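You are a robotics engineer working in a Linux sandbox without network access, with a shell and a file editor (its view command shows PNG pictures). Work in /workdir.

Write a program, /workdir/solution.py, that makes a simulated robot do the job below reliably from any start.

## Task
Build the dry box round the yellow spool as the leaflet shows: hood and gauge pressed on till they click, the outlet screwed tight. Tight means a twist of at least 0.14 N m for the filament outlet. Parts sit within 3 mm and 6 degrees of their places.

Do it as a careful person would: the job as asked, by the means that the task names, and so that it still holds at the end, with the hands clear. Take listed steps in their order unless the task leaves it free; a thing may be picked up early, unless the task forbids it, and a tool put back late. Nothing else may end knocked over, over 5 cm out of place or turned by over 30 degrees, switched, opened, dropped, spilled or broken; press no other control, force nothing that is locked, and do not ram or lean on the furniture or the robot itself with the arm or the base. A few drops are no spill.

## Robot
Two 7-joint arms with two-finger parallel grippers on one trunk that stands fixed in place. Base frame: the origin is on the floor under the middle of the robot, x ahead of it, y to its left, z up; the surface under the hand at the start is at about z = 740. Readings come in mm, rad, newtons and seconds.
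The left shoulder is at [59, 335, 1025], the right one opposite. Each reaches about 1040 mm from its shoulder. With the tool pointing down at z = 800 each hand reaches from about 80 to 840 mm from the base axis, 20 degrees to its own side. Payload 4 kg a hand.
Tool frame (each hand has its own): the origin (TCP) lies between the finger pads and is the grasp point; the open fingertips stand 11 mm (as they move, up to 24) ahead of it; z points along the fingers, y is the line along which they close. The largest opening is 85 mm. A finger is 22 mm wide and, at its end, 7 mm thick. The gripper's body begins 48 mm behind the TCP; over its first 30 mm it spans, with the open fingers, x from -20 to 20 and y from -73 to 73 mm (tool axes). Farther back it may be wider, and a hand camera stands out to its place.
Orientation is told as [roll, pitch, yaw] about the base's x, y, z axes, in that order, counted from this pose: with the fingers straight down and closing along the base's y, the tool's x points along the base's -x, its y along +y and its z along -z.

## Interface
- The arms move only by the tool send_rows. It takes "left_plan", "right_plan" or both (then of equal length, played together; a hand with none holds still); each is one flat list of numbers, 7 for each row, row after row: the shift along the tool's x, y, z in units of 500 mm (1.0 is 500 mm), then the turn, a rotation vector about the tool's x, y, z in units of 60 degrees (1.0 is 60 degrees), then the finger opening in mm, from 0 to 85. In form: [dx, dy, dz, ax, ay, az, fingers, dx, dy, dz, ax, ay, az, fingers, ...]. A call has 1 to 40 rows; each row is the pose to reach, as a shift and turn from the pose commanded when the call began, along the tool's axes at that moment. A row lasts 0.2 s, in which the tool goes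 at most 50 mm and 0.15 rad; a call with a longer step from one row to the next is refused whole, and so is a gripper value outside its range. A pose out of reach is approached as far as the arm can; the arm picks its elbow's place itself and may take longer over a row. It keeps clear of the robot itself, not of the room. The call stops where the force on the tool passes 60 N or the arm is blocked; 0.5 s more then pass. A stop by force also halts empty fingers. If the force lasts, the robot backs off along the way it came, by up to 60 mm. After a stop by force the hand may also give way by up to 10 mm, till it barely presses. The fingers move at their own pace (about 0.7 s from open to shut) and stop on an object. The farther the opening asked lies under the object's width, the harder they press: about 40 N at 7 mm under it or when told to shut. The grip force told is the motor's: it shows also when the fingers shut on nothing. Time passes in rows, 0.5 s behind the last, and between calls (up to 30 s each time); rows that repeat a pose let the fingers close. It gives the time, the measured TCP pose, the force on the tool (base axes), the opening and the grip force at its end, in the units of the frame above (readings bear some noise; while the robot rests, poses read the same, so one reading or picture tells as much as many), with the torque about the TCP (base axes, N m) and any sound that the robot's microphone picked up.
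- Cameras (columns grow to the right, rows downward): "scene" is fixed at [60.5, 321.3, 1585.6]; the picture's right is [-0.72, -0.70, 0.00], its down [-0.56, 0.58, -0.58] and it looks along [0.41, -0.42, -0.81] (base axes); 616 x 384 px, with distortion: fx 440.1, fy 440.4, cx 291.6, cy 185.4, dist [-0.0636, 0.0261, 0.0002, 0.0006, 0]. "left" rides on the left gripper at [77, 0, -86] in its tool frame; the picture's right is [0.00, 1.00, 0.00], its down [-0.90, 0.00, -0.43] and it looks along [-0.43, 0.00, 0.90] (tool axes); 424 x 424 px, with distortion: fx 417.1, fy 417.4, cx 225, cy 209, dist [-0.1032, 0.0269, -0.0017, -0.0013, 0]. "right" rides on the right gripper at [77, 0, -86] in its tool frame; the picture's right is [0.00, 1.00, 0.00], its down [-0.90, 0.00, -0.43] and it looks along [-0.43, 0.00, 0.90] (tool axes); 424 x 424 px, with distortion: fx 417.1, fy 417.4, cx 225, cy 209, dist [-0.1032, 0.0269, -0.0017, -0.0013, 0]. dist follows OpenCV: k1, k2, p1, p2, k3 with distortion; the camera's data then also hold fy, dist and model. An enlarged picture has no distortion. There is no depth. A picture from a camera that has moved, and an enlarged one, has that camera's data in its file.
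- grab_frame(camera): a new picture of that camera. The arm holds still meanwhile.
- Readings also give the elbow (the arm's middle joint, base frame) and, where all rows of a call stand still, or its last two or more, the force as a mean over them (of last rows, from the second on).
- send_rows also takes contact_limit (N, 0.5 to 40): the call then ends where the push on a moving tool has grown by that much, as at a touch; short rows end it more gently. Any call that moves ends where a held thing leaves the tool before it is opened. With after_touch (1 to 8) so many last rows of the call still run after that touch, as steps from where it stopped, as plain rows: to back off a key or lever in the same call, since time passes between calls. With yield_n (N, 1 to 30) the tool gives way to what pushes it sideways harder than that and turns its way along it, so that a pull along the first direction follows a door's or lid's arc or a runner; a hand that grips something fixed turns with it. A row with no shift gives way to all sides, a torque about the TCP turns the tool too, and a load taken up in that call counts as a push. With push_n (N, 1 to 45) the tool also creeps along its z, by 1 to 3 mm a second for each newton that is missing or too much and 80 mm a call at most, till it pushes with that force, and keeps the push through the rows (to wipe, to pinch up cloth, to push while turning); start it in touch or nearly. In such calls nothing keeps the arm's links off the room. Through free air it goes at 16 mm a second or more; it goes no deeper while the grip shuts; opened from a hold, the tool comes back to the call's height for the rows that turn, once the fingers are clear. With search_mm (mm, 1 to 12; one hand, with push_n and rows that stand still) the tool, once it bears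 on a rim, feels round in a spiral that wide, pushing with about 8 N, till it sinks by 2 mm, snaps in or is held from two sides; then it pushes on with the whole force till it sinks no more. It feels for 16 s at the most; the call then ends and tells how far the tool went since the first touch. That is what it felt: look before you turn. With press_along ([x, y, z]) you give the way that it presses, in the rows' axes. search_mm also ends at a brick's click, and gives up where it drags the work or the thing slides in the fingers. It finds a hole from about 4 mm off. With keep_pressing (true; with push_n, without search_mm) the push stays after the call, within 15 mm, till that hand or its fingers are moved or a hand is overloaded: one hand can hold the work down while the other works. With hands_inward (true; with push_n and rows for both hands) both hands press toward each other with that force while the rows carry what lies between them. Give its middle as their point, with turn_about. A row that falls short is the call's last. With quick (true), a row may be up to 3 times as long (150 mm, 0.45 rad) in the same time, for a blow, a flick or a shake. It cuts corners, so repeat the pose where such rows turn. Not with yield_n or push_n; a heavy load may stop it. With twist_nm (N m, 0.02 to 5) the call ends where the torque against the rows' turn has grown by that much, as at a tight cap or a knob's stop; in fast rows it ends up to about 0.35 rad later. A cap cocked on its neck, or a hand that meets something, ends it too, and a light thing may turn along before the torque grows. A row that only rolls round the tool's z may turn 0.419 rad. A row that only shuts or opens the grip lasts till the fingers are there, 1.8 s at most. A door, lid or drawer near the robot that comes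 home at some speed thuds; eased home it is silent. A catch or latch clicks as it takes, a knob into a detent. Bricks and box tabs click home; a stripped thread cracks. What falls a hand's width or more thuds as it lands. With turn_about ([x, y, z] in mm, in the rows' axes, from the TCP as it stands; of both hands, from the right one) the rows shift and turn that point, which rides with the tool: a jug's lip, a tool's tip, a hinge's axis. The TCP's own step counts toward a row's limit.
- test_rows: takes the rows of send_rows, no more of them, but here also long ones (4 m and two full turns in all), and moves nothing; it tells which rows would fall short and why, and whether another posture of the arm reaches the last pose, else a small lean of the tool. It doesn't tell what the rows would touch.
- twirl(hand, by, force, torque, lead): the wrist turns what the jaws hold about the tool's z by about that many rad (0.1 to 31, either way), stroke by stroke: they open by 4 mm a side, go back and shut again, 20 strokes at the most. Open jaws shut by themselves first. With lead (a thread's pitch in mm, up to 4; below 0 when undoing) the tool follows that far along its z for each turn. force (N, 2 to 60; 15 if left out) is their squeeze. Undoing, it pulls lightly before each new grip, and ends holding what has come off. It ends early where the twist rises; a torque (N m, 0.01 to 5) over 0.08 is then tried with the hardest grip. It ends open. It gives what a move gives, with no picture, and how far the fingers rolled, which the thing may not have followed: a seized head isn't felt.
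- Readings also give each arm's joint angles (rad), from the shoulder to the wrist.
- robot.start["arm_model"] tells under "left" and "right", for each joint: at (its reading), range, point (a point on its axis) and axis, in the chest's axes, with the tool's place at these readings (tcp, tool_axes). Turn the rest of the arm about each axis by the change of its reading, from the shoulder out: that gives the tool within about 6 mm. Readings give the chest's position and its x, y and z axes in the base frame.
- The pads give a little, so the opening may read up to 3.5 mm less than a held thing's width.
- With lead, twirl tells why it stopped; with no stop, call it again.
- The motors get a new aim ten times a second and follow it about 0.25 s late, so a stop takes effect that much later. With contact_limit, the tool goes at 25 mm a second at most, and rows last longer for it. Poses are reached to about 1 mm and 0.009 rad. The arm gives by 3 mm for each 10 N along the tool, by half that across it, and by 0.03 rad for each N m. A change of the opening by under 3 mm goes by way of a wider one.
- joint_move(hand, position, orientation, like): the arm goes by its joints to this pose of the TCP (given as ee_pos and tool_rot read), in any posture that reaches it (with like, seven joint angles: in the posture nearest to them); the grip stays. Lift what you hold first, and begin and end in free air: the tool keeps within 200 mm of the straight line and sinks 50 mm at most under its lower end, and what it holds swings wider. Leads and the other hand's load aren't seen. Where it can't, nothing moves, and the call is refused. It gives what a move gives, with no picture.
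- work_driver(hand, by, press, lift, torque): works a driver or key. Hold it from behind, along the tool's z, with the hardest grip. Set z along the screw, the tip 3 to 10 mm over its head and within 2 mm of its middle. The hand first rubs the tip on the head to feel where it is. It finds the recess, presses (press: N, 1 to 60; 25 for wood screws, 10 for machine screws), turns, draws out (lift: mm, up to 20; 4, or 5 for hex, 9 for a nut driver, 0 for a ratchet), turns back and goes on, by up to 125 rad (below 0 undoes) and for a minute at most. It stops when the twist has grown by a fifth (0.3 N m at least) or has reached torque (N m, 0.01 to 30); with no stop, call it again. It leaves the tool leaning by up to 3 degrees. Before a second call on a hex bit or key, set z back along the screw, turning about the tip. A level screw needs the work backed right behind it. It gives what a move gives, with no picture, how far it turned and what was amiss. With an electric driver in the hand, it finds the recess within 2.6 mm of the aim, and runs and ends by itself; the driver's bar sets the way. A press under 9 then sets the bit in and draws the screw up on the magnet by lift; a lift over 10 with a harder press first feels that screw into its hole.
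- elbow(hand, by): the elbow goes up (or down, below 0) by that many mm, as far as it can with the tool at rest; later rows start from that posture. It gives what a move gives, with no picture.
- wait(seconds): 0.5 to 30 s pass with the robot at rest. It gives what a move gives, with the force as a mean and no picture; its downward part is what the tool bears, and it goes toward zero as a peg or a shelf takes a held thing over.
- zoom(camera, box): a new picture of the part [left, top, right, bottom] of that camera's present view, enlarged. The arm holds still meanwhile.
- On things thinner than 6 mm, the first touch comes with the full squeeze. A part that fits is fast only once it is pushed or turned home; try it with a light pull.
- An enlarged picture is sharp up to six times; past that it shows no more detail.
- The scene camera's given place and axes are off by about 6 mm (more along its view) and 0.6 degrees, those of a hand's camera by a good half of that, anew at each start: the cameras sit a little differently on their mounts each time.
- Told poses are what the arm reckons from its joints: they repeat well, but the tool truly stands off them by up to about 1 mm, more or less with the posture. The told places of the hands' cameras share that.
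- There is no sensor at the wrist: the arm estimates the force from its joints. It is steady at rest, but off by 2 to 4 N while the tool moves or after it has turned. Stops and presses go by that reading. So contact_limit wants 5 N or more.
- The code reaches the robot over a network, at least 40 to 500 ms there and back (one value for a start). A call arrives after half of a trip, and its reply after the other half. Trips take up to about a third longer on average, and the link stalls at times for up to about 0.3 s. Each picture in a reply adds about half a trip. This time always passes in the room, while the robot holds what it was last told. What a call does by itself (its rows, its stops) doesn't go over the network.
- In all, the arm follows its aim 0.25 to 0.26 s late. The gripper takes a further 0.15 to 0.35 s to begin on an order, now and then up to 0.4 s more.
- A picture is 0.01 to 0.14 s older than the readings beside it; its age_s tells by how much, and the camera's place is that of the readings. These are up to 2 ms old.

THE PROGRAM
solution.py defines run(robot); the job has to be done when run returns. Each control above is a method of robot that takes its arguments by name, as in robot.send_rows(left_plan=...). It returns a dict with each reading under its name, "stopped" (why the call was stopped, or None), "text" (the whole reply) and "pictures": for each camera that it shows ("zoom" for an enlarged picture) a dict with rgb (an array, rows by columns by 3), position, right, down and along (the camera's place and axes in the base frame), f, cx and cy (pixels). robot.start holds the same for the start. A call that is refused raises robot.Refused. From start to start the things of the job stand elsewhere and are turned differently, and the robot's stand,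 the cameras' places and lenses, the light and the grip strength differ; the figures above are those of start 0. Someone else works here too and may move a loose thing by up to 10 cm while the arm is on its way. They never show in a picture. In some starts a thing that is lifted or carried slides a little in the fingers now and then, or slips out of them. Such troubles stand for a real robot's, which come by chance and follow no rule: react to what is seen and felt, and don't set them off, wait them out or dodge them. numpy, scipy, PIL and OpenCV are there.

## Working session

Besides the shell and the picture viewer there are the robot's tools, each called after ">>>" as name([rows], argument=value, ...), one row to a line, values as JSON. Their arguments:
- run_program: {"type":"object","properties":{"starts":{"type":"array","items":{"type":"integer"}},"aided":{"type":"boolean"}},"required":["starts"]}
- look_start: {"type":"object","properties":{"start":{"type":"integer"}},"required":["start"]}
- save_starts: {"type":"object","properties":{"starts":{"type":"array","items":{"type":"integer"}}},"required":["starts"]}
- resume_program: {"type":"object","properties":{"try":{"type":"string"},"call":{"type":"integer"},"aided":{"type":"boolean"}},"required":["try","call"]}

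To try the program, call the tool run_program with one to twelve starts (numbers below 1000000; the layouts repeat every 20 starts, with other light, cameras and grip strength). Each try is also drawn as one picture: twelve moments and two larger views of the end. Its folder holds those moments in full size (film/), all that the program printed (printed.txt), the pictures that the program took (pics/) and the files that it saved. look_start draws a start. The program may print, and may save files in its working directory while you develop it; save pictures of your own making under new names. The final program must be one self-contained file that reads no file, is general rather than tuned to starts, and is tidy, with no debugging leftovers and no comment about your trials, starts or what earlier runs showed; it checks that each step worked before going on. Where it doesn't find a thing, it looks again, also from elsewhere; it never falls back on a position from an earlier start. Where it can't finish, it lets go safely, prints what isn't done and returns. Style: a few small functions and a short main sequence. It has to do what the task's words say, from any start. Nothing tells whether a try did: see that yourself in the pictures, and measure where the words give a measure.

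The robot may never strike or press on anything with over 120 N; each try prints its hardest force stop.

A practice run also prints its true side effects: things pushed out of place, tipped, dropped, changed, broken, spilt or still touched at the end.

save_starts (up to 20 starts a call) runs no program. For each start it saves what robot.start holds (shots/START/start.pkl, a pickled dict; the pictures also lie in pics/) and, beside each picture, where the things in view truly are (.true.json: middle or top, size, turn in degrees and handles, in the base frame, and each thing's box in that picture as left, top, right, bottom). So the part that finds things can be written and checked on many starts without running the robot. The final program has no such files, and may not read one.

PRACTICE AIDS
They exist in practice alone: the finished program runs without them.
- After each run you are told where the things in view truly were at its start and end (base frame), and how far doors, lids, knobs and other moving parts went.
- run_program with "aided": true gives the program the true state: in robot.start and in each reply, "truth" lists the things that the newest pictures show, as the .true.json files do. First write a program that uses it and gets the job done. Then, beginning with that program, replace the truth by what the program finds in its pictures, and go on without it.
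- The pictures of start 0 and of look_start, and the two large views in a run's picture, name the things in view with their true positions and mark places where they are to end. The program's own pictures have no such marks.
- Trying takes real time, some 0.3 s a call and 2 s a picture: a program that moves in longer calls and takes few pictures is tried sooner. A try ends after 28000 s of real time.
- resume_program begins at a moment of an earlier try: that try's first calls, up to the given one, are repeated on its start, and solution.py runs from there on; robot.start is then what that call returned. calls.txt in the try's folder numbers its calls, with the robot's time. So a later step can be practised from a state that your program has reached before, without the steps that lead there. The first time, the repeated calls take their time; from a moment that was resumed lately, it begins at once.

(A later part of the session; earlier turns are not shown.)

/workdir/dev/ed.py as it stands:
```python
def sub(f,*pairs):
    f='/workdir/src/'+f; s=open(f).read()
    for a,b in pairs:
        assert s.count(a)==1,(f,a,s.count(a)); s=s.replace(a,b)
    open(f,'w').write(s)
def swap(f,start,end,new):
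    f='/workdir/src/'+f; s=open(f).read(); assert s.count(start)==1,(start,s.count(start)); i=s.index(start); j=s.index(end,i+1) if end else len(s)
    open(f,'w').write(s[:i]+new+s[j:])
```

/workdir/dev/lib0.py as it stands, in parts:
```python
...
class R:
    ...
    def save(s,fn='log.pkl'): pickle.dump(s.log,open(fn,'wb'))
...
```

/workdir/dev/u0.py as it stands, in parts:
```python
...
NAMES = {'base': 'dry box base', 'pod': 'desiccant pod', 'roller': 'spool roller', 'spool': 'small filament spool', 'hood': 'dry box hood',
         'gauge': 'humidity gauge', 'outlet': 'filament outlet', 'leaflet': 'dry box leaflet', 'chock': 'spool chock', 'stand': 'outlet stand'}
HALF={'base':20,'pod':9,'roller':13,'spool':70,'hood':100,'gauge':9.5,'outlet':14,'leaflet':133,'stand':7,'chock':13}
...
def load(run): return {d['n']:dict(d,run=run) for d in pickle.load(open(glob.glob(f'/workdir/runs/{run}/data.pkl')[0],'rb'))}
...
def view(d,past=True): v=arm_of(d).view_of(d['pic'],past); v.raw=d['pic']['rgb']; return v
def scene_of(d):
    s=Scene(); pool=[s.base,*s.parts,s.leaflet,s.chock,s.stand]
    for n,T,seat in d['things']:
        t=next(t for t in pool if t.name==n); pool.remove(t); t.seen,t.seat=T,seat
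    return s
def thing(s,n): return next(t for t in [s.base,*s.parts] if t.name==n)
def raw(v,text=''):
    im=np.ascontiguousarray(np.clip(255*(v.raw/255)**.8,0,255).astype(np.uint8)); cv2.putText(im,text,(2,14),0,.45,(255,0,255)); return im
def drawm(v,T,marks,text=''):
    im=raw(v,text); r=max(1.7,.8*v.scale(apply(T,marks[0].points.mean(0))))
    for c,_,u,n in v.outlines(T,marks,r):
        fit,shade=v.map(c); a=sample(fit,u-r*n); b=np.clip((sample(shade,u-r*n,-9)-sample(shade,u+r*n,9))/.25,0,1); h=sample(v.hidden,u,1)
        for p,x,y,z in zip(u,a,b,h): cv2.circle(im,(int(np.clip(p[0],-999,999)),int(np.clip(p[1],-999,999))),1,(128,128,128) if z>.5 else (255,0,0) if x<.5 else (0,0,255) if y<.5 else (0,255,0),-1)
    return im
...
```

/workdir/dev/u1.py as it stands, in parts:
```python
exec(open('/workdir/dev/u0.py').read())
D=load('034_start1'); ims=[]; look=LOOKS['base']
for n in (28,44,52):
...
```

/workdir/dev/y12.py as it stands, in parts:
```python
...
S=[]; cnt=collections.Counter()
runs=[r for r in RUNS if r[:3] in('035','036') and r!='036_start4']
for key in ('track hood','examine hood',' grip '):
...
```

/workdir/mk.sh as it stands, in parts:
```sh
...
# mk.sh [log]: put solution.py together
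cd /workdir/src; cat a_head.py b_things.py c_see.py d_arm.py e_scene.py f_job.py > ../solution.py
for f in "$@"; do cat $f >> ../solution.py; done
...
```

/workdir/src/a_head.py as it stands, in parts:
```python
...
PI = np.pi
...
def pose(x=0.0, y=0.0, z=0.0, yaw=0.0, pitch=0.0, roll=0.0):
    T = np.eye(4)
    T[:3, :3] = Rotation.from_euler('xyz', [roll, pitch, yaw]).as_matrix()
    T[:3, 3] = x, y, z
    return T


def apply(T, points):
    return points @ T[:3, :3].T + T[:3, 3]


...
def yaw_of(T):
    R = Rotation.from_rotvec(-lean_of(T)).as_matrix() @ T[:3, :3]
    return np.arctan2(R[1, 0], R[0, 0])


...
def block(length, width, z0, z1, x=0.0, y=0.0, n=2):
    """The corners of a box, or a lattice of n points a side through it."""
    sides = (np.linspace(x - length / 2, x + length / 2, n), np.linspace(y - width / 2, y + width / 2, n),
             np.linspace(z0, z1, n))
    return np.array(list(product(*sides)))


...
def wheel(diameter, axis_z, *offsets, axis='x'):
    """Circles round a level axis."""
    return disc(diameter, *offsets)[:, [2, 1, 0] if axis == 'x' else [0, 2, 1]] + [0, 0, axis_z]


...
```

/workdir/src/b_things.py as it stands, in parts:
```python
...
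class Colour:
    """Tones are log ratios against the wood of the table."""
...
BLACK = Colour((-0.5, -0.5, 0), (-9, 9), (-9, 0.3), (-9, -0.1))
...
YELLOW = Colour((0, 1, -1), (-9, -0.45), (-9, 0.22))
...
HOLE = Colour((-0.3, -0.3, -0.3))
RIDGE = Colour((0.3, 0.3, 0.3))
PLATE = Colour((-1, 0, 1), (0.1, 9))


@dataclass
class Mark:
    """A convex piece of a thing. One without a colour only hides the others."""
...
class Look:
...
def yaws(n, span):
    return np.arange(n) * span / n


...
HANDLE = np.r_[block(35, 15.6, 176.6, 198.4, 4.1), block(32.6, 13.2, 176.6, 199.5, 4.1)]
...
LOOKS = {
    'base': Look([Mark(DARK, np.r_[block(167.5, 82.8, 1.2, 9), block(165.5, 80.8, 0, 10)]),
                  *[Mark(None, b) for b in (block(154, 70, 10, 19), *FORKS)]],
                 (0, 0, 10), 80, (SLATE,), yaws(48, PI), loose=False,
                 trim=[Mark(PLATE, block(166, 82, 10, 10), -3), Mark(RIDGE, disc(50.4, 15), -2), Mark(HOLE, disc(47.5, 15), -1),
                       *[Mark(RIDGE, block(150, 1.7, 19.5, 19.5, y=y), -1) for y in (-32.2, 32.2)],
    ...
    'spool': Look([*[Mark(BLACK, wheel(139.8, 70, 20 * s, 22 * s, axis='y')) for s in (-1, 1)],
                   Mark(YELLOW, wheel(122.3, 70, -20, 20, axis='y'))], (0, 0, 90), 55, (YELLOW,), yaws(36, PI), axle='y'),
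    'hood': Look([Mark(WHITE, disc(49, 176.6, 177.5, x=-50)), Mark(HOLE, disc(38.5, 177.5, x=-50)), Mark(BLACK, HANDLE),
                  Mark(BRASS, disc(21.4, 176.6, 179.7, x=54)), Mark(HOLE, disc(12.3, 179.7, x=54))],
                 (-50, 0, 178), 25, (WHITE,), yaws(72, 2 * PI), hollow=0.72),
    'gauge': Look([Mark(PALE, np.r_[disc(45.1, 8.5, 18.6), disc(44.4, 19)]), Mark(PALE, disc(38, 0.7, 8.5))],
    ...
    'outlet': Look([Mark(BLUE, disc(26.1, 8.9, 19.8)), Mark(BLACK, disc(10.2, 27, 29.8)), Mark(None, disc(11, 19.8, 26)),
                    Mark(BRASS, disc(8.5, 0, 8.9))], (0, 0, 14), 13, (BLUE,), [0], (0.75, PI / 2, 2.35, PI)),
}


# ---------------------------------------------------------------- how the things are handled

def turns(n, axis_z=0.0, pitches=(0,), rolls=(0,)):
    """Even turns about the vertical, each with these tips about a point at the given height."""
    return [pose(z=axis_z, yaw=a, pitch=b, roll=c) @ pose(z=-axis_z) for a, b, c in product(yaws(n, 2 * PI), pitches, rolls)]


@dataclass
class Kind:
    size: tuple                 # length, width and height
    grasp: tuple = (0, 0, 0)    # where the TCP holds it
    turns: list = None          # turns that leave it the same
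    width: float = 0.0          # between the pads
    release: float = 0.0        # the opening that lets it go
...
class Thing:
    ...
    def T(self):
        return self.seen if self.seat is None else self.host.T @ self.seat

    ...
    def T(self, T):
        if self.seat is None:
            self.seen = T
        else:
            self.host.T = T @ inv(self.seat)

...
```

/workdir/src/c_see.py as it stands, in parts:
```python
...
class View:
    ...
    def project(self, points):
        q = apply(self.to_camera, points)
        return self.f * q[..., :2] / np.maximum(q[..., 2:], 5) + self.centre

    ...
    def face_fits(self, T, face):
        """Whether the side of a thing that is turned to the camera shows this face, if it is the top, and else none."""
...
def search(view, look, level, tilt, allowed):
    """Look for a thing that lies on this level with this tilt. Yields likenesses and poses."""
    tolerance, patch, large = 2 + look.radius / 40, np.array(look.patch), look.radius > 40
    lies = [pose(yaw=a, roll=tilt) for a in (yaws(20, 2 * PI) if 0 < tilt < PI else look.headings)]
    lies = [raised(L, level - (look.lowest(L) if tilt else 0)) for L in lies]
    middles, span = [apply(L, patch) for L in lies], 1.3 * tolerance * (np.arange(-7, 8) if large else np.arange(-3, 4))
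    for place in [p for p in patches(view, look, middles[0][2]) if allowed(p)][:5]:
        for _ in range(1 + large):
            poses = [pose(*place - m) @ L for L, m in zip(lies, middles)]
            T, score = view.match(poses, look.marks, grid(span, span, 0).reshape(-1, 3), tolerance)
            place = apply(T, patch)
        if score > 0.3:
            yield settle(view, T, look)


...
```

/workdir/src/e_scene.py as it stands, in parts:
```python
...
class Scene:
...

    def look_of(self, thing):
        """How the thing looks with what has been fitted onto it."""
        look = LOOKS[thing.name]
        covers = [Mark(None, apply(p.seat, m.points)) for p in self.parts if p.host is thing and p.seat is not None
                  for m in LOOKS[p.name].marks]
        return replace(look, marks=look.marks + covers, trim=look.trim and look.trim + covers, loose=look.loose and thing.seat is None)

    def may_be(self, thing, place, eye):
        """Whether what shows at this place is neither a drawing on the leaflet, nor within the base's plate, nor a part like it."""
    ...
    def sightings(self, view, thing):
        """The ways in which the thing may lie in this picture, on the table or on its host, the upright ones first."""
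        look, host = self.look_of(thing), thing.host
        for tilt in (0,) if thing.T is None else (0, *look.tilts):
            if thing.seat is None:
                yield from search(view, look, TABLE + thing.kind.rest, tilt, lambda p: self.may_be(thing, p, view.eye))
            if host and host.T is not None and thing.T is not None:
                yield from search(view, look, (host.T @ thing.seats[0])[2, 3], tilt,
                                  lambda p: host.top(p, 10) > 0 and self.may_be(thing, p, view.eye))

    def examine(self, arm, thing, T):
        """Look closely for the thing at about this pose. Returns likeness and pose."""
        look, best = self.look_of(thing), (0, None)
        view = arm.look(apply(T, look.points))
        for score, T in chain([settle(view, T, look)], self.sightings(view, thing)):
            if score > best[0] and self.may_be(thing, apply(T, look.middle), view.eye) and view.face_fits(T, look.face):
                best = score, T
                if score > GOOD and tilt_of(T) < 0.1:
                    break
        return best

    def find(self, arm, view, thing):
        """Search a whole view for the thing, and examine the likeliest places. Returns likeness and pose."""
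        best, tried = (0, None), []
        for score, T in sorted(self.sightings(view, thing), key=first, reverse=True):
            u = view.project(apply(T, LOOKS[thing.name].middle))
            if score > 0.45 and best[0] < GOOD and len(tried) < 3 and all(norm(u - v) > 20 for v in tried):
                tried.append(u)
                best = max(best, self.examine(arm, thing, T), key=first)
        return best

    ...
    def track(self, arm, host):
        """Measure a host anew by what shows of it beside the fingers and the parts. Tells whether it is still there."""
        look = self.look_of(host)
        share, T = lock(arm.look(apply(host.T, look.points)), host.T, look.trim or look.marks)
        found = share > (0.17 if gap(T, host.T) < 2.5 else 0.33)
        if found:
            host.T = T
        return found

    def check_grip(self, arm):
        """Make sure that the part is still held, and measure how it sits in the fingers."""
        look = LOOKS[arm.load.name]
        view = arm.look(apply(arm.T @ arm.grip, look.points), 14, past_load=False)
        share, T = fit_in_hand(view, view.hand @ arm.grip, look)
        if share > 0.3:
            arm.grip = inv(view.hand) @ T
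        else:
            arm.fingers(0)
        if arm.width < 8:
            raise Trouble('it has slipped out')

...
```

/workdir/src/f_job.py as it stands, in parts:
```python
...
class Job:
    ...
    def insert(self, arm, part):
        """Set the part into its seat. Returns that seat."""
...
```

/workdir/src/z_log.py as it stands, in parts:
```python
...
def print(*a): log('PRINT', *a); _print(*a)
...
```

>>> run_program(starts=[86,87,88,89,90,91,92,93,94,95], aided=true)

```text
start 86: the program ran to its end; ended at 264 s after 159 calls; force stops 0; side effects: none; picture: runs/048_start86/film.png
truly, at the start (base frame, mm): dry box base middle [504.0, 13.0, 760.0], turned -71.0 degrees; spool roller middle [387.0, 232.0, 753.0], turned -67.0 degrees; spool roller middle [314.0, 307.0, 753.0], turned -111.0 degrees; desiccant pod middle [379.0, 89.0, 749.0], turned 29.0 degrees; small filament spool middle [515.0, 300.0, 817.0], turned -47.0 degrees; dry box hood middle [366.0, -137.0, 840.0], turned -93.0 degrees; humidity gauge middle [274.0, -70.0, 749.0], turned 150.0 degrees; filament outlet middle [453.0, -189.0, 754.0], turned -57.0 degrees; spool chock middle [515.0, 300.0, 753.0], turned -47.0 degrees; outlet stand middle [275.0, 20.0, 747.0], turned -90.0 degrees; dry box leaflet middle [748.0, 134.0, 873.0], turned -96.0 degrees; red motor lead middle [399.0, -400.0, 743.0]
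truly, at the end (base frame, mm): dry box base middle [505.0, 13.0, 760.0], turned -71.0 degrees; spool roller middle [491.0, 53.0, 774.0], turned -71.0 degrees; spool roller middle [518.0, -27.0, 774.0], turned 109.0 degrees; desiccant pod middle [505.0, 13.0, 759.0], turned 20.0 degrees; small filament spool middle [603.0, -6.0, 810.0], turned 112.0 degrees; dry box hood middle [366.0, -137.0, 840.0], turned -93.0 degrees; humidity gauge middle [274.0, -70.0, 749.0], turned 150.0 degrees; filament outlet middle [453.0, -189.0, 754.0], turned -57.0 degrees; green plug middle [311.0, -570.0, 746.0], turned 0.0 degrees; stepper driver unit middle [410.0, -665.0, 757.0], turned -90.0 degrees; red motor lead middle [399.0, -400.0, 743.0]; green plug middle [259.0, -570.0, 746.0], turned 0.0 degrees; red plug middle [275.0, -426.0, 746.0], turned 90.0 degrees; motor test rig middle [510.0, -665.0, 776.0], turned -90.0 degrees; red plug middle [275.0, -374.0, 746.0], turned 90.0 degrees; green motor lead middle [285.0, -694.0, 743.0]
DROP spool 0.74 [569.3  61.8 922. ] call 154
small filament spool [603.0, -6.0, 810.0] 112.0 90
real 332 pics 60

start 87: the program ran to its end; ended at 502 s after 260 calls; force stops 0; side effects: none; picture: runs/048_start87/film.png
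truly, at the start (base frame, mm): dry box base middle [551.0, 34.0, 760.0], turned -83.0 degrees; spool roller middle [417.0, 112.0, 753.0], turned -98.0 degrees; spool roller middle [527.0, 297.0, 753.0], turned -106.0 degrees; desiccant pod middle [650.0, -161.0, 749.0], turned -143.0 degrees; small filament spool middle [641.0, 253.0, 817.0], turned -52.0 degrees; dry box hood middle [609.0, -283.0, 840.0], turned -150.0 degrees; humidity gauge middle [436.0, 36.0, 749.0], turned -45.0 degrees; filament outlet middle [673.0, -77.0, 754.0], turned 126.0 degrees; green plug middle [461.0, -619.0, 746.0], turned 0.0 degrees; green plug middle [409.0, -619.0, 746.0], turned 0.0 degrees; red plug middle [425.0, -476.0, 746.0], turned 90.0 degrees; red motor lead middle [549.0, -450.0, 743.0]; red plug middle [425.0, -424.0, 746.0], turned 90.0 degrees; stepper driver unit middle [560.0, -715.0, 757.0], turned -90.0 degrees; green motor lead middle [435.0, -744.0, 743.0]; spool chock middle [641.0, 253.0, 753.0], turned -52.0 degrees
truly, at the end (base frame, mm): dry box base middle [552.0, 34.0, 760.0], turned -83.0 degrees; spool roller middle [547.0, 76.0, 774.0], turned 97.0 degrees; spool roller middle [556.0, -8.0, 774.0], turned 97.0 degrees; desiccant pod middle [551.0, 33.0, 759.0], turned -78.0 degrees; small filament spool middle [416.0, -67.0, 773.0], turned -54.0 degrees; dry box hood middle [609.0, -283.0, 840.0], turned -150.0 degrees; humidity gauge middle [425.0, 30.0, 749.0], turned -40.0 degrees; filament outlet middle [673.0, -77.0, 754.0], turned 126.0 degrees; red plug middle [425.0, -476.0, 746.0], turned 90.0 degrees; green plug middle [409.0, -619.0, 746.0], turned 0.0 degrees; red plug middle [425.0, -424.0, 746.0], turned 90.0 degrees; green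 plug middle [461.0, -619.0, 746.0], turned 0.0 degrees; red motor lead middle [549.0, -450.0, 743.0]; green motor lead middle [435.0, -744.0, 743.0]; stepper driver unit middle [560.0, -715.0, 757.0], turned -90.0 degrees
Trouble with the roller: stopped in row 11 (right hand): the held thing left the tool
Trouble with the roller: stopped in row 10 (left hand): the held thing left the tool
Trouble with the roller: stopped in row 8 (left hand): the held thing left the tool
DROP spool 0.78 [487.1  39.4 930.9] call 255
small filament spool [416.0, -67.0, 773.0] -54.0 171
real 568 pics 77

start 88: the program ran to its end; ended at 250 s after 146 calls; force stops 0; side effects: none; picture: runs/048_start88/film.png
truly, at the start (base frame, mm): dry box base middle [588.0, 0.0, 760.0], turned -73.0 degrees; spool roller middle [413.0, 34.0, 753.0], turned -61.0 degrees; spool roller middle [499.0, 266.0, 753.0], turned -111.0 degrees; desiccant pod middle [466.0, -138.0, 749.0], turned 128.0 degrees; small filament spool middle [613.0, 246.0, 817.0], turned -48.0 degrees; dry box hood middle [637.0, -293.0, 840.0], turned 16.0 degrees; humidity gauge middle [611.0, -167.0, 749.0], turned 130.0 degrees; filament outlet middle [717.0, 139.0, 754.0], turned -129.0 degrees; outlet stand middle [425.0, -30.0, 747.0], turned -90.0 degrees; spool chock middle [613.0, 246.0, 753.0], turned -48.0 degrees; dry box leaflet middle [887.0, -11.0, 873.0], turned -91.0 degrees
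truly, at the end (base frame, mm): dry box base middle [588.0, 0.0, 760.0], turned -73.0 degrees; spool roller middle [577.0, 40.0, 774.0], turned -73.0 degrees; spool roller middle [601.0, -41.0, 774.0], turned 106.0 degrees; desiccant pod middle [588.0, 0.0, 759.0], turned 141.0 degrees; small filament spool middle [617.0, 180.0, 780.0], turned -60.0 degrees; dry box hood middle [637.0, -293.0, 840.0], turned 16.0 degrees; humidity gauge middle [611.0, -167.0, 749.0], turned 130.0 degrees; filament outlet middle [717.0, 139.0, 754.0], turned -129.0 degrees; red plug middle [425.0, -476.0, 746.0], turned 90.0 degrees; green plug middle [409.0, -620.0, 746.0], turned 0.0 degrees; red plug middle [425.0, -424.0, 746.0], turned 90.0 degrees; green plug middle [461.0, -620.0, 746.0], turned 0.0 degrees; red motor lead middle [549.0, -450.0, 743.0]; green motor lead middle [435.0, -744.0, 743.0]; stepper driver unit middle [560.0, -715.0, 757.0], turned -90.0 degrees
DROP spool 0.29 [577.8 147.8 929.3] call 141
small filament spool [617.0, 180.0, 780.0] -60.0 16
real 322 pics 48

start 89: the program ran to its end; ended at 234 s after 147 calls; force stops 0; side effects: none; picture: runs/048_start89/film.png
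truly, at the start (base frame, mm): dry box base middle [393.0, -50.0, 760.0], turned -93.0 degrees; spool roller middle [406.0, 112.0, 753.0], turned -104.0 degrees; spool roller middle [286.0, 203.0, 753.0], turned -86.0 degrees; desiccant pod middle [524.0, -39.0, 749.0], turned 110.0 degrees; small filament spool middle [478.0, 202.0, 817.0], turned -22.0 degrees; dry box hood middle [505.0, -314.0, 840.0], turned 25.0 degrees; humidity gauge middle [303.0, -196.0, 749.0], turned 102.0 degrees; filament outlet middle [490.0, -127.0, 754.0], turned -94.0 degrees; spool chock middle [478.0, 202.0, 753.0], turned -22.0 degrees; outlet stand middle [275.0, -80.0, 747.0], turned -90.0 degrees; dry box leaflet middle [762.0, 58.0, 873.0], turned -88.0 degrees
truly, at the end (base frame, mm): dry box base middle [393.0, -50.0, 760.0], turned -93.0 degrees; spool roller middle [391.0, -91.0, 774.0], turned -93.0 degrees; spool roller middle [395.0, -8.0, 774.0], turned -93.0 degrees; desiccant pod middle [393.0, -50.0, 759.0], turned 89.0 degrees; small filament spool middle [483.0, 128.0, 810.0], turned -32.0 degrees; dry box hood middle [505.0, -314.0, 840.0], turned 25.0 degrees; humidity gauge middle [303.0, -196.0, 749.0], turned 102.0 degrees; filament outlet middle [490.0, -127.0, 754.0], turned -94.0 degrees; red motor lead middle [399.0, -500.0, 743.0]; red plug middle [275.0, -526.0, 746.0], turned 90.0 degrees; red plug middle [275.0, -474.0, 746.0], turned 90.0 degrees; green plug middle [311.0, -669.0, 746.0], turned 0.0 degrees; green plug middle [259.0, -669.0, 746.0], turned 0.0 degrees; stepper driver unit middle [410.0, -765.0, 757.0], turned -90.0 degrees; motor test rig middle [510.0, -765.0, 776.0], turned -90.0 degrees; spool chock middle [478.0, 203.0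, 753.0], turned -21.0 degrees
DROP spool 0.26 [498.6 106.8 907.4] call 142
small filament spool [483.0, 128.0, 810.0] -32.0 90
real 305 pics 49

start 90: the program ran to its end; ended at 347 s after 185 calls; force stops 0; side effects: none; picture: runs/048_start90/film.png
truly, at the start (base frame, mm): dry box base middle [459.0, -67.0, 760.0], turned 2.0 degrees; spool roller middle [319.0, 151.0, 753.0], turned -57.0 degrees; spool roller middle [323.0, 243.0, 753.0], turned -58.0 degrees; desiccant pod middle [305.0, -290.0, 749.0], turned -68.0 degrees; small filament spool middle [485.0, 208.0, 817.0], turned -28.0 degrees; dry box hood middle [535.0, -284.0, 840.0], turned 46.0 degrees; humidity gauge middle [357.0, 34.0, 749.0], turned -63.0 degrees; filament outlet middle [482.0, 79.0, 754.0], turned 79.0 degrees; spool chock middle [485.0, 208.0, 753.0], turned -28.0 degrees; outlet stand middle [275.0, -30.0, 747.0], turned -90.0 degrees; dry box leaflet middle [768.0, -28.0, 873.0], turned -92.0 degrees
truly, at the end (base frame, mm): dry box base middle [459.0, -67.0, 760.0], turned 2.0 degrees; spool roller middle [417.0, -69.0, 774.0], turned -178.0 degrees; spool roller middle [501.0, -65.0, 774.0], turned 2.0 degrees; desiccant pod middle [459.0, -67.0, 759.0], turned 25.0 degrees; small filament spool middle [455.0, 7.0, 810.0], turned 2.0 degrees; dry box hood middle [535.0, -284.0, 840.0], turned 46.0 degrees; humidity gauge middle [357.0, 34.0, 749.0], turned -63.0 degrees; filament outlet middle [482.0, 79.0, 754.0], turned 79.0 degrees; red motor lead middle [399.0, -450.0, 743.0]; red plug middle [275.0, -476.0, 746.0], turned 90.0 degrees; green plug middle [311.0, -620.0, 746.0], turned 0.0 degrees; red plug middle [275.0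, -424.0, 746.0], turned 90.0 degrees; green plug middle [259.0, -620.0, 746.0], turned 0.0 degrees; stepper driver unit middle [410.0, -715.0, 757.0], turned -90.0 degrees; motor test rig middle [510.0, -715.0, 776.0], turned -90.0 degrees; green motor lead middle [285.0, -744.0, 743.0]
Trouble with the roller: the fingers missed it
DROP spool 0.96 [458.    9.2 965.8] call 180
small filament spool [455.0, 7.0, 810.0] 2.0 90
real 430 pics 59

start 91: the program ran to its end; ended at 304 s after 178 calls; force stops 0; side effects: none; picture: runs/048_start91/film.png
truly, at the start (base frame, mm): dry box base middle [542.0, 90.0, 760.0], turned 140.0 degrees; spool roller middle [312.0, 90.0, 753.0], turned -106.0 degrees; spool roller middle [318.0, 288.0, 753.0], turned -122.0 degrees; desiccant pod middle [361.0, -93.0, 749.0], turned 147.0 degrees; small filament spool middle [483.0, 300.0, 817.0], turned -34.0 degrees; dry box hood middle [328.0, -242.0, 840.0], turned 88.0 degrees; humidity gauge middle [557.0, -144.0, 749.0], turned -168.0 degrees; filament outlet middle [296.0, -55.0, 754.0], turned -139.0 degrees; spool chock middle [483.0, 300.0, 753.0], turned -34.0 degrees; outlet stand middle [325.0, 20.0, 747.0], turned -90.0 degrees; dry box leaflet middle [775.0, 97.0, 873.0], turned -93.0 degrees; red plug middle [325.0, -374.0, 746.0], turned 90.0 degrees; red motor lead middle [449.0, -400.0, 743.0]
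truly, at the end (base frame, mm): dry box base middle [542.0, 90.0, 760.0], turned 140.0 degrees; spool roller middle [510.0, 117.0, 774.0], turned -40.0 degrees; spool roller middle [574.0, 63.0, 774.0], turned 140.0 degrees; desiccant pod middle [542.0, 90.0, 759.0], turned 120.0 degrees; small filament spool middle [568.0, 192.0, 810.0], turned -38.0 degrees; dry box hood middle [328.0, -242.0, 840.0], turned 88.0 degrees; humidity gauge middle [557.0, -144.0, 749.0], turned -168.0 degrees; filament outlet middle [296.0, -55.0, 754.0], turned -139.0 degrees; green plug middle [361.0, -570.0, 746.0], turned 0.0 degrees; green plug middle [309.0, -570.0, 746.0], turned 0.0 degrees; red plug middle [325.0, -426.0, 746.0], turned 90.0 degrees; stepper driver unit middle [460.0, -665.0, 757.0], turned -90.0 degrees; red motor lead middle [449.0, -400.0, 743.0]; red plug middle [325.0, -374.0, 746.0], turned 90.0 degrees; green motor lead middle [335.0, -694.0, 743.0]; motor test rig middle [560.0, -665.0, 776.0], turned -90.0 degrees
DROP spool 0.62 [573.5 171.8 915.6] call 173
small filament spool [568.0, 192.0, 810.0] -38.0 90
real 373 pics 63

start 92: the program ran to its end; ended at 292 s after 166 calls; force stops 0; side effects: none; picture: runs/048_start92/film.png
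truly, at the start (base frame, mm): dry box base middle [571.0, -3.0, 760.0], turned -6.0 degrees; spool roller middle [374.0, -5.0, 753.0], turned -63.0 degrees; spool roller middle [385.0, 132.0, 753.0], turned -63.0 degrees; desiccant pod middle [386.0, -188.0, 749.0], turned 145.0 degrees; small filament spool middle [596.0, 201.0, 817.0], turned -20.0 degrees; dry box hood middle [585.0, -231.0, 840.0], turned -156.0 degrees; humidity gauge middle [361.0, -299.0, 749.0], turned -4.0 degrees; filament outlet middle [530.0, -90.0, 754.0], turned 154.0 degrees; spool chock middle [596.0, 201.0, 753.0], turned -20.0 degrees; outlet stand middle [375.0, -80.0, 747.0], turned -90.0 degrees; red plug middle [375.0, -474.0, 746.0], turned 90.0 degrees
truly, at the end (base frame, mm): dry box base middle [570.0, -8.0, 760.0], turned -4.0 degrees; spool roller middle [528.0, -6.0, 774.0], turned -4.0 degrees; spool roller middle [612.0, -12.0, 774.0], turned 177.0 degrees; desiccant pod middle [570.0, -9.0, 759.0], turned 73.0 degrees; small filament spool middle [563.0, 110.0, 762.0], turned -22.0 degrees; dry box hood middle [585.0, -231.0, 840.0], turned -156.0 degrees; humidity gauge middle [361.0, -299.0, 749.0], turned -4.0 degrees; filament outlet middle [530.0, -90.0, 754.0], turned 154.0 degrees; red plug middle [375.0, -526.0, 746.0], turned 90.0 degrees; red plug middle [375.0, -474.0, 746.0], turned 90.0 degrees; red motor lead middle [499.0, -500.0, 743.0]; green plug middle [359.0, -669.0, 746.0], turned 0.0 degrees; green plug middle [411.0, -669.0, 746.0], turned 0.0 degrees; stepper driver unit middle [510.0, -765.0, 757.0], turned -90.0 degrees
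Trouble with the pod: the fingers missed it
DROP spool 0.22 [589.  146.3 908.1] call 161
small filament spool [563.0, 110.0, 762.0] -22.0 180
real 350 pics 54

start 93: the program ran to its end; ended at 242 s after 150 calls; force stops 0; side effects: none; picture: runs/048_start93/film.png
truly, at the start (base frame, mm): dry box base middle [566.0, -167.0, 760.0], turned 108.0 degrees; spool roller middle [396.0, 124.0, 753.0], turned -96.0 degrees; spool roller middle [304.0, 148.0, 753.0], turned -78.0 degrees; desiccant pod middle [423.0, -121.0, 749.0], turned -57.0 degrees; small filament spool middle [592.0, 144.0, 817.0], turned -15.0 degrees; dry box hood middle [438.0, -376.0, 840.0], turned -82.0 degrees; humidity gauge middle [534.0, -1.0, 749.0], turned 35.0 degrees; filament outlet middle [344.0, 61.0, 754.0], turned 13.0 degrees; spool chock middle [592.0, 144.0, 753.0], turned -15.0 degrees; dry box leaflet middle [805.0, 13.0, 873.0], turned -97.0 degrees; outlet stand middle [325.0, -80.0, 747.0], turned -90.0 degrees; red motor lead middle [449.0, -500.0, 743.0]; red plug middle [325.0, -474.0, 746.0], turned 90.0 degrees; red plug middle [325.0, -526.0, 746.0], turned 90.0 degrees
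truly, at the end (base frame, mm): dry box base middle [566.0, -167.0, 760.0], turned 108.0 degrees; spool roller middle [579.0, -207.0, 774.0], turned 108.0 degrees; spool roller middle [553.0, -127.0, 774.0], turned -72.0 degrees; small filament spool middle [470.0, 129.0, 776.0], turned 104.0 degrees; dry box hood middle [438.0, -376.0, 840.0], turned -82.0 degrees; humidity gauge middle [534.0, -1.0, 749.0], turned 35.0 degrees; filament outlet middle [344.0, 61.0, 754.0], turned 13.0 degrees; red plug middle [325.0, -526.0, 746.0], turned 90.0 degrees; red plug middle [325.0, -474.0, 746.0], turned 90.0 degrees; red motor lead middle [449.0, -500.0, 743.0]; green plug middle [361.0, -669.0, 746.0], turned 0.0 degrees; green plug middle [309.0, -669.0, 746.0], turned 0.0 degrees; stepper driver unit middle [460.0, -765.0, 757.0], turned -90.0 degrees
DROP spool 0.11 [577.1  98.  911.9] call 145
small filament spool [470.0, 129.0, 776.0] 104.0 12
real 328 pics 53

start 94: the program ran to its end; ended at 288 s after 151 calls; force stops 0; side effects: none; picture: runs/048_start94/film.png
truly, at the start (base frame, mm): dry box base middle [488.0, 109.0, 760.0], turned 26.0 degrees; spool roller middle [332.0, 149.0, 753.0], turned -92.0 degrees; spool roller middle [330.0, 306.0, 753.0], turned -55.0 degrees; desiccant pod middle [357.0, -187.0, 749.0], turned -103.0 degrees; small filament spool middle [469.0, 266.0, 817.0], turned 1.0 degrees; dry box hood middle [498.0, -174.0, 840.0], turned 2.0 degrees; humidity gauge middle [559.0, -16.0, 749.0], turned 48.0 degrees; filament outlet middle [438.0, -290.0, 754.0], turned -118.0 degrees; outlet stand middle [325.0, 20.0, 747.0], turned -90.0 degrees; spool chock middle [469.0, 266.0, 753.0], turned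 1.0 degrees
truly, at the end (base frame, mm): dry box base middle [488.0, 109.0, 760.0], turned 26.0 degrees; spool roller middle [450.0, 91.0, 774.0], turned -153.0 degrees; spool roller middle [526.0, 128.0, 774.0], turned 26.0 degrees; desiccant pod middle [488.0, 109.0, 759.0], turned -3.0 degrees; small filament spool middle [424.0, 158.0, 810.0], turned 28.0 degrees; dry box hood middle [498.0, -174.0, 840.0], turned 2.0 degrees; humidity gauge middle [559.0, -16.0, 749.0], turned 48.0 degrees; filament outlet middle [438.0, -290.0, 754.0], turned -118.0 degrees; green plug middle [361.0, -570.0, 746.0], turned 0.0 degrees; green plug middle [309.0, -570.0, 746.0], turned 0.0 degrees; red plug middle [325.0, -426.0, 746.0], turned 90.0 degrees; stepper driver unit middle [460.0, -665.0, 757.0], turned -90.0 degrees; red motor lead middle [449.0, -400.0, 743.0]; red plug middle [325.0, -374.0, 746.0], turned 90.0 degrees; green motor lead middle [335.0, -694.0, 743.0]; motor test rig middle [560.0, -665.0, 776.0], turned -90.0 degrees
DROP spool 0.89 [454.6 176.4 965.3] call 145
small filament spool [424.0, 158.0, 810.0] 28.0 90
real 339 pics 52

start 95: the program ran to its end; ended at 270 s after 148 calls; force stops 0; side effects: none; picture: runs/048_start95/film.png
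truly, at the start (base frame, mm): dry box base middle [537.0, 39.0, 760.0], turned 112.0 degrees; spool roller middle [356.0, 100.0, 753.0], turned -58.0 degrees; spool roller middle [399.0, 280.0, 753.0], turned -102.0 degrees; desiccant pod middle [504.0, -132.0, 749.0], turned -75.0 degrees; small filament spool middle [518.0, 247.0, 817.0], turned -49.0 degrees; dry box hood middle [619.0, -237.0, 840.0], turned 18.0 degrees; humidity gauge middle [354.0, -202.0, 749.0], turned 137.0 degrees; filament outlet middle [574.0, -97.0, 754.0], turned 65.0 degrees; spool chock middle [518.0, 247.0, 753.0], turned -49.0 degrees; outlet stand middle [375.0, -30.0, 747.0], turned -90.0 degrees; dry box leaflet middle [847.0, 81.0, 873.0], turned -91.0 degrees; red motor lead middle [499.0, -450.0, 743.0]; red plug middle [375.0, -424.0, 746.0], turned 90.0 degrees
truly, at the end (base frame, mm): dry box base middle [538.0, 39.0, 760.0], turned 112.0 degrees; spool roller middle [554.0, 0.0, 774.0], turned -68.0 degrees; spool roller middle [522.0, 78.0, 774.0], turned 112.0 degrees; desiccant pod middle [538.0, 40.0, 759.0], turned -52.0 degrees; small filament spool middle [609.0, 78.0, 810.0], turned -66.0 degrees; dry box hood middle [619.0, -237.0, 840.0], turned 18.0 degrees; humidity gauge middle [354.0, -202.0, 749.0], turned 137.0 degrees; filament outlet middle [574.0, -97.0, 754.0], turned 65.0 degrees; red plug middle [375.0, -476.0, 746.0], turned 90.0 degrees; red plug middle [375.0, -424.0, 746.0], turned 90.0 degrees; green plug middle [359.0, -620.0, 746.0], turned 0.0 degrees; green plug middle [411.0, -620.0, 746.0], turned 0.0 degrees; red motor lead middle [499.0, -450.0, 743.0]; stepper driver unit middle [510.0, -715.0, 757.0], turned -90.0 degrees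; green motor lead middle [385.0, -744.0, 743.0]
DROP spool 0.89 [607.6  67.9 947.2] call 143
small filament spool [609.0, 78.0, 810.0] -66.0 90
real 335 pics 48
```

```bash
cd /workdir/dev; python - <<'E'
from u0 import *
ims=[]
for r in (87,88,92,93):
    D=load(f'048_start{r}')
    for n in sorted(D)[-2:]:
        ims.append(raw(view(D[n]),f'{r} {n}'))
save('/tmp/m.png',[cv2.resize(i,(380,380),interpolation=cv2.INTER_AREA) for i in ims],4)
E
```

```text
(no output)
```

View /tmp/m.png

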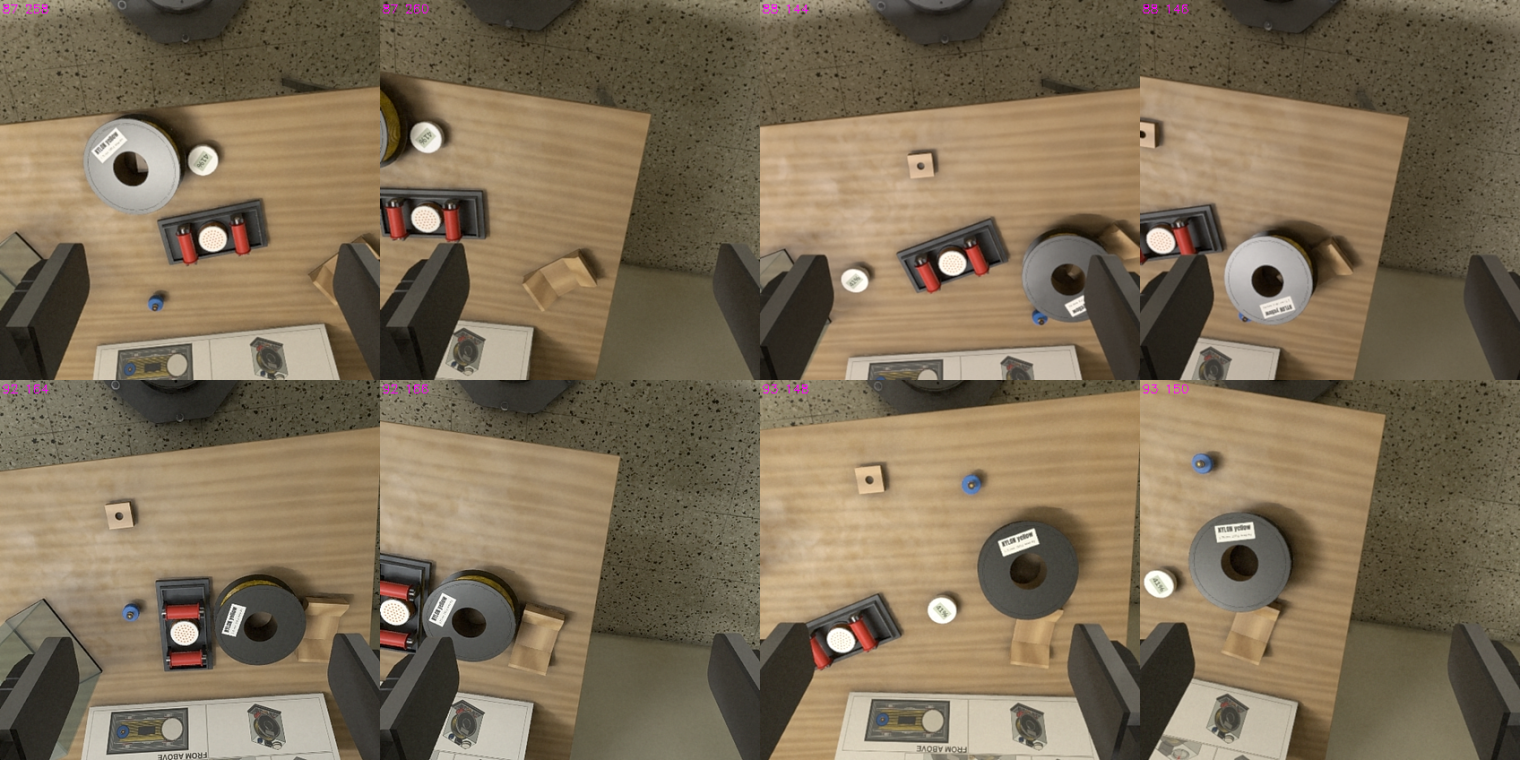

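```bash
cd /workdir; cp -r src old/src_before_lying; python - <<'E'
import sys; sys.path.insert(0,'dev')
from ed import *
sub('b_things.py',
("PLATE = Colour((-1, 0, 1), (0.1, 9))\n","PLATE = Colour((-1, 0, 1), (0.1, 9))\nGLASS = Colour((-1, 0, 1), (0.12, 0.8), (-9, 0.1))\n"),
("""(0, 0, 90), 55, (YELLOW,), yaws(36, PI), axle='y'),""","""(0, 0, 90), 55, (YELLOW,), yaws(36, PI), (PI / 2,), axle='y'),"""),
("""yaws(72, 2 * PI), hollow=0.72),""","""yaws(72, 2 * PI), (PI / 2, -PI / 2), hollow=0.72),"""),
("""[0], (0.75, PI / 2, 2.35, PI)),
}
""","""[0], (0.75, PI / 2, 2.35, PI)),
}
LYING = {
    'spool': Look([*LOOKS['spool'].marks[::2], Mark(GLASS, wheel(139.8, 70, 20, 22, axis='y')),
                   Mark(HOLE, wheel(52, 70, 22, axis='y'), 1)], (0, 22, 70), 70, (GLASS,), [0]),
    'hood': Look([Mark(GLASS, block(161, 77, 0, 177)), Mark(BLACK, HANDLE)], (0, 0, 88), 95, (GLASS,), yaws(72, 2 * PI)),
}


def lies_flat(name, T):
    \"\"\"Whether this is a large part that has fallen onto its broad side.\"\"\"
    return name in LYING and abs(T[2, 1]) > 0.7


def look_of(name, T):
    return (LYING if lies_flat(name, T) else LOOKS)[name]
"""))
sub('c_see.py',("if 0 < tilt < PI else look.headings","if 0 < tilt < PI and not large else look.headings"))
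sub('e_scene.py',
("""    def look_of(self, thing):
        \"\"\"How the thing looks with what has been fitted onto it.\"\"\"
        look = LOOKS[thing.name]
""","""    def look_of(self, thing, T):
        \"\"\"How the thing looks in this pose, with what has been fitted onto it.\"\"\"
        look = look_of(thing.name, T)
"""),
("""        look, host = self.look_of(thing), thing.host
        for tilt in (0,) if thing.T is None else (0, *look.tilts):
""","""        host = thing.host
        for tilt in (0,) if thing.T is None or thing.seat is not None else (0, *LOOKS[thing.name].tilts):
            look = self.look_of(thing, pose(roll=tilt))
"""),
("""        look, best = self.look_of(thing), (0, None)
""","""        look, best = self.look_of(thing, T), (0, None)
"""),
("""            if score > best[0] and self.may_be(thing, apply(T, look.middle), view.eye) and view.face_fits(T, look.face):
""","""            middle = apply(T, look_of(thing.name, T).middle)
            if score > best[0] and self.may_be(thing, middle, view.eye) and view.face_fits(T, look.face):
"""),
("u = view.project(apply(T, LOOKS[thing.name].middle))","u = view.project(apply(T, look_of(thing.name, T).middle))"),
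("look = self.look_of(host)\n","look = self.look_of(host, host.T)\n"),
("look = LOOKS[arm.load.name]\n","look = look_of(arm.load.name, arm.T @ arm.grip)\n"),
)
E
cd dev; cat > y21.py <<'E'
from u0 import *
ims=[]
for run,name,k in [(f'046_start{r}','hood',2) for r in (61,62,65)]+[('047_start85','hood',0),('036_start4','hood',0),('034_start1','hood',0)]+[(f'048_start{r}','spool',2) for r in (87,88,92,93)]:
    try: D=load(run)
    except Exception as e: print(run,e); continue
    ns=sorted(D)[-k:] if k else sorted(D)[-11:-7]
    for n in ns:
        d=D[n]
        try: v=view(d); s=scene_of(d)
        except Exception as e: print(run,repr(e)); break
        th=thing(s,name); t0=time.time(); S=sorted(s.sightings(v,th),key=first,reverse=True)
        tr=[t for t in d['truth'] if t['name']==NAMES[name]]
        print(run,n,'%.1fs'%(time.time()-t0),[(round(float(a),2),np.round(apply(T,np.array([0,0,HALF[name]]))).tolist(),round(np.degrees(yaw_of(T))),round(np.degrees(np.arcsin(T[2,1])))) for a,T in S[:3]],'TRUE',[(t['centre'],t['yaw'],t['tilt']) for t in tr])
        if S: ims.append(drawm(v,S[0][1],look_of(name,S[0][1]).marks,f'{run[-2:]} {n} {S[0][0]:.2f}'))
save('/tmp/m.png',[cv2.resize(i,(300,300),interpolation=cv2.INTER_AREA) for i in ims],5)
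E
python y21.py
```

```text
046_start61 179 7.7s [(0.75, [631.0, -80.0, 776.0], 86, 89), (0.75, [631.0, -80.0, 776.0], -94, -89), (0.33, [640.0, -147.0, 840.0], -159, 0)] TRUE [([631.0, -80.0, 778.0], 86.0, 90)]
046_start61 181 5.6s [(0.63, [628.0, -79.0, 778.0], 87, 90), (0.63, [628.0, -79.0, 778.0], -93, -90), (0.27, [635.0, -196.0, 840.0], 51, 0)] TRUE [([631.0, -80.0, 778.0], 86.0, 90)]
046_start62 178 8.1s [(0.28, [575.0, 0.0, 840.0], -151, 0), (0.28, [557.0, -5.0, 788.0], 178, 90), (0.28, [557.0, -5.0, 790.0], 1, -88)] TRUE [([653.0, -474.0, 781.0], 74.0, 89)]
046_start62 180 8.9s [(0.68, [655.0, -476.0, 778.0], 74, -90), (0.58, [656.0, -472.0, 778.0], -109, 90), (0.44, [847.0, -173.0, 780.0], -173, -90)] TRUE [([653.0, -474.0, 781.0], 74.0, 89)]
046_start65 192 8.3s [(0.55, [630.0, -297.0, 778.0], -2, 90), (0.55, [630.0, -297.0, 778.0], 178, -90), (0.34, [598.0, -55.0, 850.0], -160, 0)] TRUE [([628.0, -296.0, 778.0], 178.0, 90)]
046_start65 194 7.8s [(0.78, [629.0, -296.0, 779.0], 179, -90), (0.76, [630.0, -295.0, 778.0], -2, 90), (0.27, [652.0, -152.0, 840.0], -1, 0)] TRUE [([628.0, -296.0, 778.0], 178.0, 90)]
047_start85 226 8.8s [(0.65, [631.0, -308.0, 778.0], 179, -90), (0.65, [631.0, -308.0, 778.0], -1, 90), (0.43, [529.0, -23.0, 785.0], -98, 89)] TRUE [([629.0, -308.0, 778.0], 179.0, 90)]
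047_start85 228 8.0s [(0.35, [623.0, -36.0, 779.0], -100, 90), (0.34, [617.0, -36.0, 791.0], -99, 88), (0.33, [607.0, -53.0, 840.0], -160, 0)] TRUE [([629.0, -308.0, 778.0], 179.0, 90)]
047_start85 230 8.0s [(0.7, [625.0, -307.0, 779.0], 179, -90), (0.64, [625.0, -308.0, 778.0], -1, 90), (0.28, [607.0, -154.0, 840.0], -2, 0)] TRUE [([629.0, -308.0, 778.0], 179.0, 90)]
047_start85 233 7.2s [(0.34, [625.0, -33.0, 840.0], -151, 0), (0.33, [623.0, -39.0, 789.0], -13, -85), (0.32, [609.0, -2.0, 840.0], -140, 0)] TRUE [([629.0, -308.0, 778.0], 179.0, 90)]
036_start4 178 4.4s [(0.71, [399.0, -59.0, 778.0], -131, 90), (0.71, [399.0, -59.0, 778.0], 49, -90), (0.29, [146.0, -370.0, 778.0], -90, 90)] TRUE [([399.0, -59.0, 778.0], -131.0, 90)]
036_start4 180 5.0s [(0.82, [399.0, -59.0, 778.0], -131, 90), (0.76, [417.0, -74.0, 776.0], -131, -89), (0.33, [575.0, 42.0, 840.0], -160, 0)] TRUE [([399.0, -59.0, 778.0], -131.0, 90)]
036_start4 182 6.7s [(0.61, [399.0, -58.0, 779.0], -131, 90), (0.61, [399.0, -58.0, 779.0], 49, -90), (0.3, [458.0, -493.0, 840.0], -104, 0)] TRUE [([399.0, -59.0, 778.0], -131.0, 90)]
036_start4 185 4.8s [(0.88, [398.0, -60.0, 776.0], -131, 89), (0.8, [416.0, -76.0, 776.0], -131, -90), (0.35, [571.0, -75.0, 850.0], -100, 0)] TRUE [([399.0, -59.0, 778.0], -131.0, 90)]
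034_start1 333 5.0s [(0.51, [385.0, -147.0, 779.0], -113, 90), (0.51, [385.0, -147.0, 779.0], 67, -90), (0.35, [802.0, -28.0, 779.0], 177, 89)] TRUE [([387.0, -146.0, 789.0], 67.0, 90)]
034_start1 336 3.6s [(0.77, [387.0, -147.0, 786.0], 59, -82), (0.43, [412.0, -163.0, 778.0], 66, 90), (0.34, [623.0, -146.0, 840.0], -154, 0)] TRUE [([387.0, -146.0, 789.0], 67.0, 90)]
034_start1 338 3.2s [(0.8, [387.0, -145.0, 782.0], 66, -89), (0.68, [391.0, -146.0, 778.0], -114, 90), (0.32, [586.0, -224.0, 840.0], -100, 0)] TRUE [([387.0, -146.0, 789.0], 67.0, 90)]
034_start1 341 5.2s [(0.51, [386.0, -151.0, 779.0], 67, -90), (0.42, [411.0, -163.0, 779.0], 62, 90), (0.31, [582.0, -122.0, 840.0], -150, 0)] TRUE [([387.0, -146.0, 789.0], 67.0, 90)]
048_start87 258 1.8s [(0.81, [416.0, -68.0, 769.0], 0, 90), (0.28, [375.0, -39.0, 817.0], 66, 0), (0.28, [378.0, -43.0, 817.0], 69, 0)] TRUE [([416.0, -67.0, 773.0], -54.0, 171)]
048_start87 260 1.0s [(0.28, [427.0, 42.0, 817.0], 26, 0), (0.24, [429.0, 43.0, 817.0], 34, 0)] TRUE [([416.0, -67.0, 773.0], -54.0, 171)]
048_start88 144 2.3s [(0.63, [615.0, 179.0, 769.0], 0, 83), (0.38, [555.0, 193.0, 817.0], 101, 0), (0.38, [557.0, 192.0, 817.0], 100, 0)] TRUE [([617.0, 180.0, 780.0], -60.0, 16)]
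048_start88 146 0.5s [(0.66, [618.0, 177.0, 769.0], 2, 83), (0.33, [551.0, 208.0, 817.0], 94, 0)] TRUE [([617.0, 180.0, 780.0], -60.0, 16)]
048_start92 164 1.0s [(0.67, [560.0, 108.0, 769.0], -3, 90), (0.39, [530.0, 108.0, 817.0], 101, 0), (0.32, [496.0, 106.0, 817.0], 87, 0)] TRUE [([563.0, 110.0, 762.0], -22.0, 180)]
048_start92 166 0.6s [(0.81, [564.0, 108.0, 760.0], -3, 89), (0.35, [538.0, 125.0, 817.0], 103, 0)] TRUE [([563.0, 110.0, 762.0], -22.0, 180)]
048_start93 148 0.1s [(0.79, [469.0, 132.0, 769.0], -2, 90)] TRUE [([470.0, 129.0, 776.0], 104.0, 12)]
048_start93 150 0.5s [(0.87, [467.0, 131.0, 774.0], 1, 86), (0.3, [438.0, 161.0, 817.0], 45, 0)] TRUE [([470.0, 129.0, 776.0], 104.0, 12)]
```

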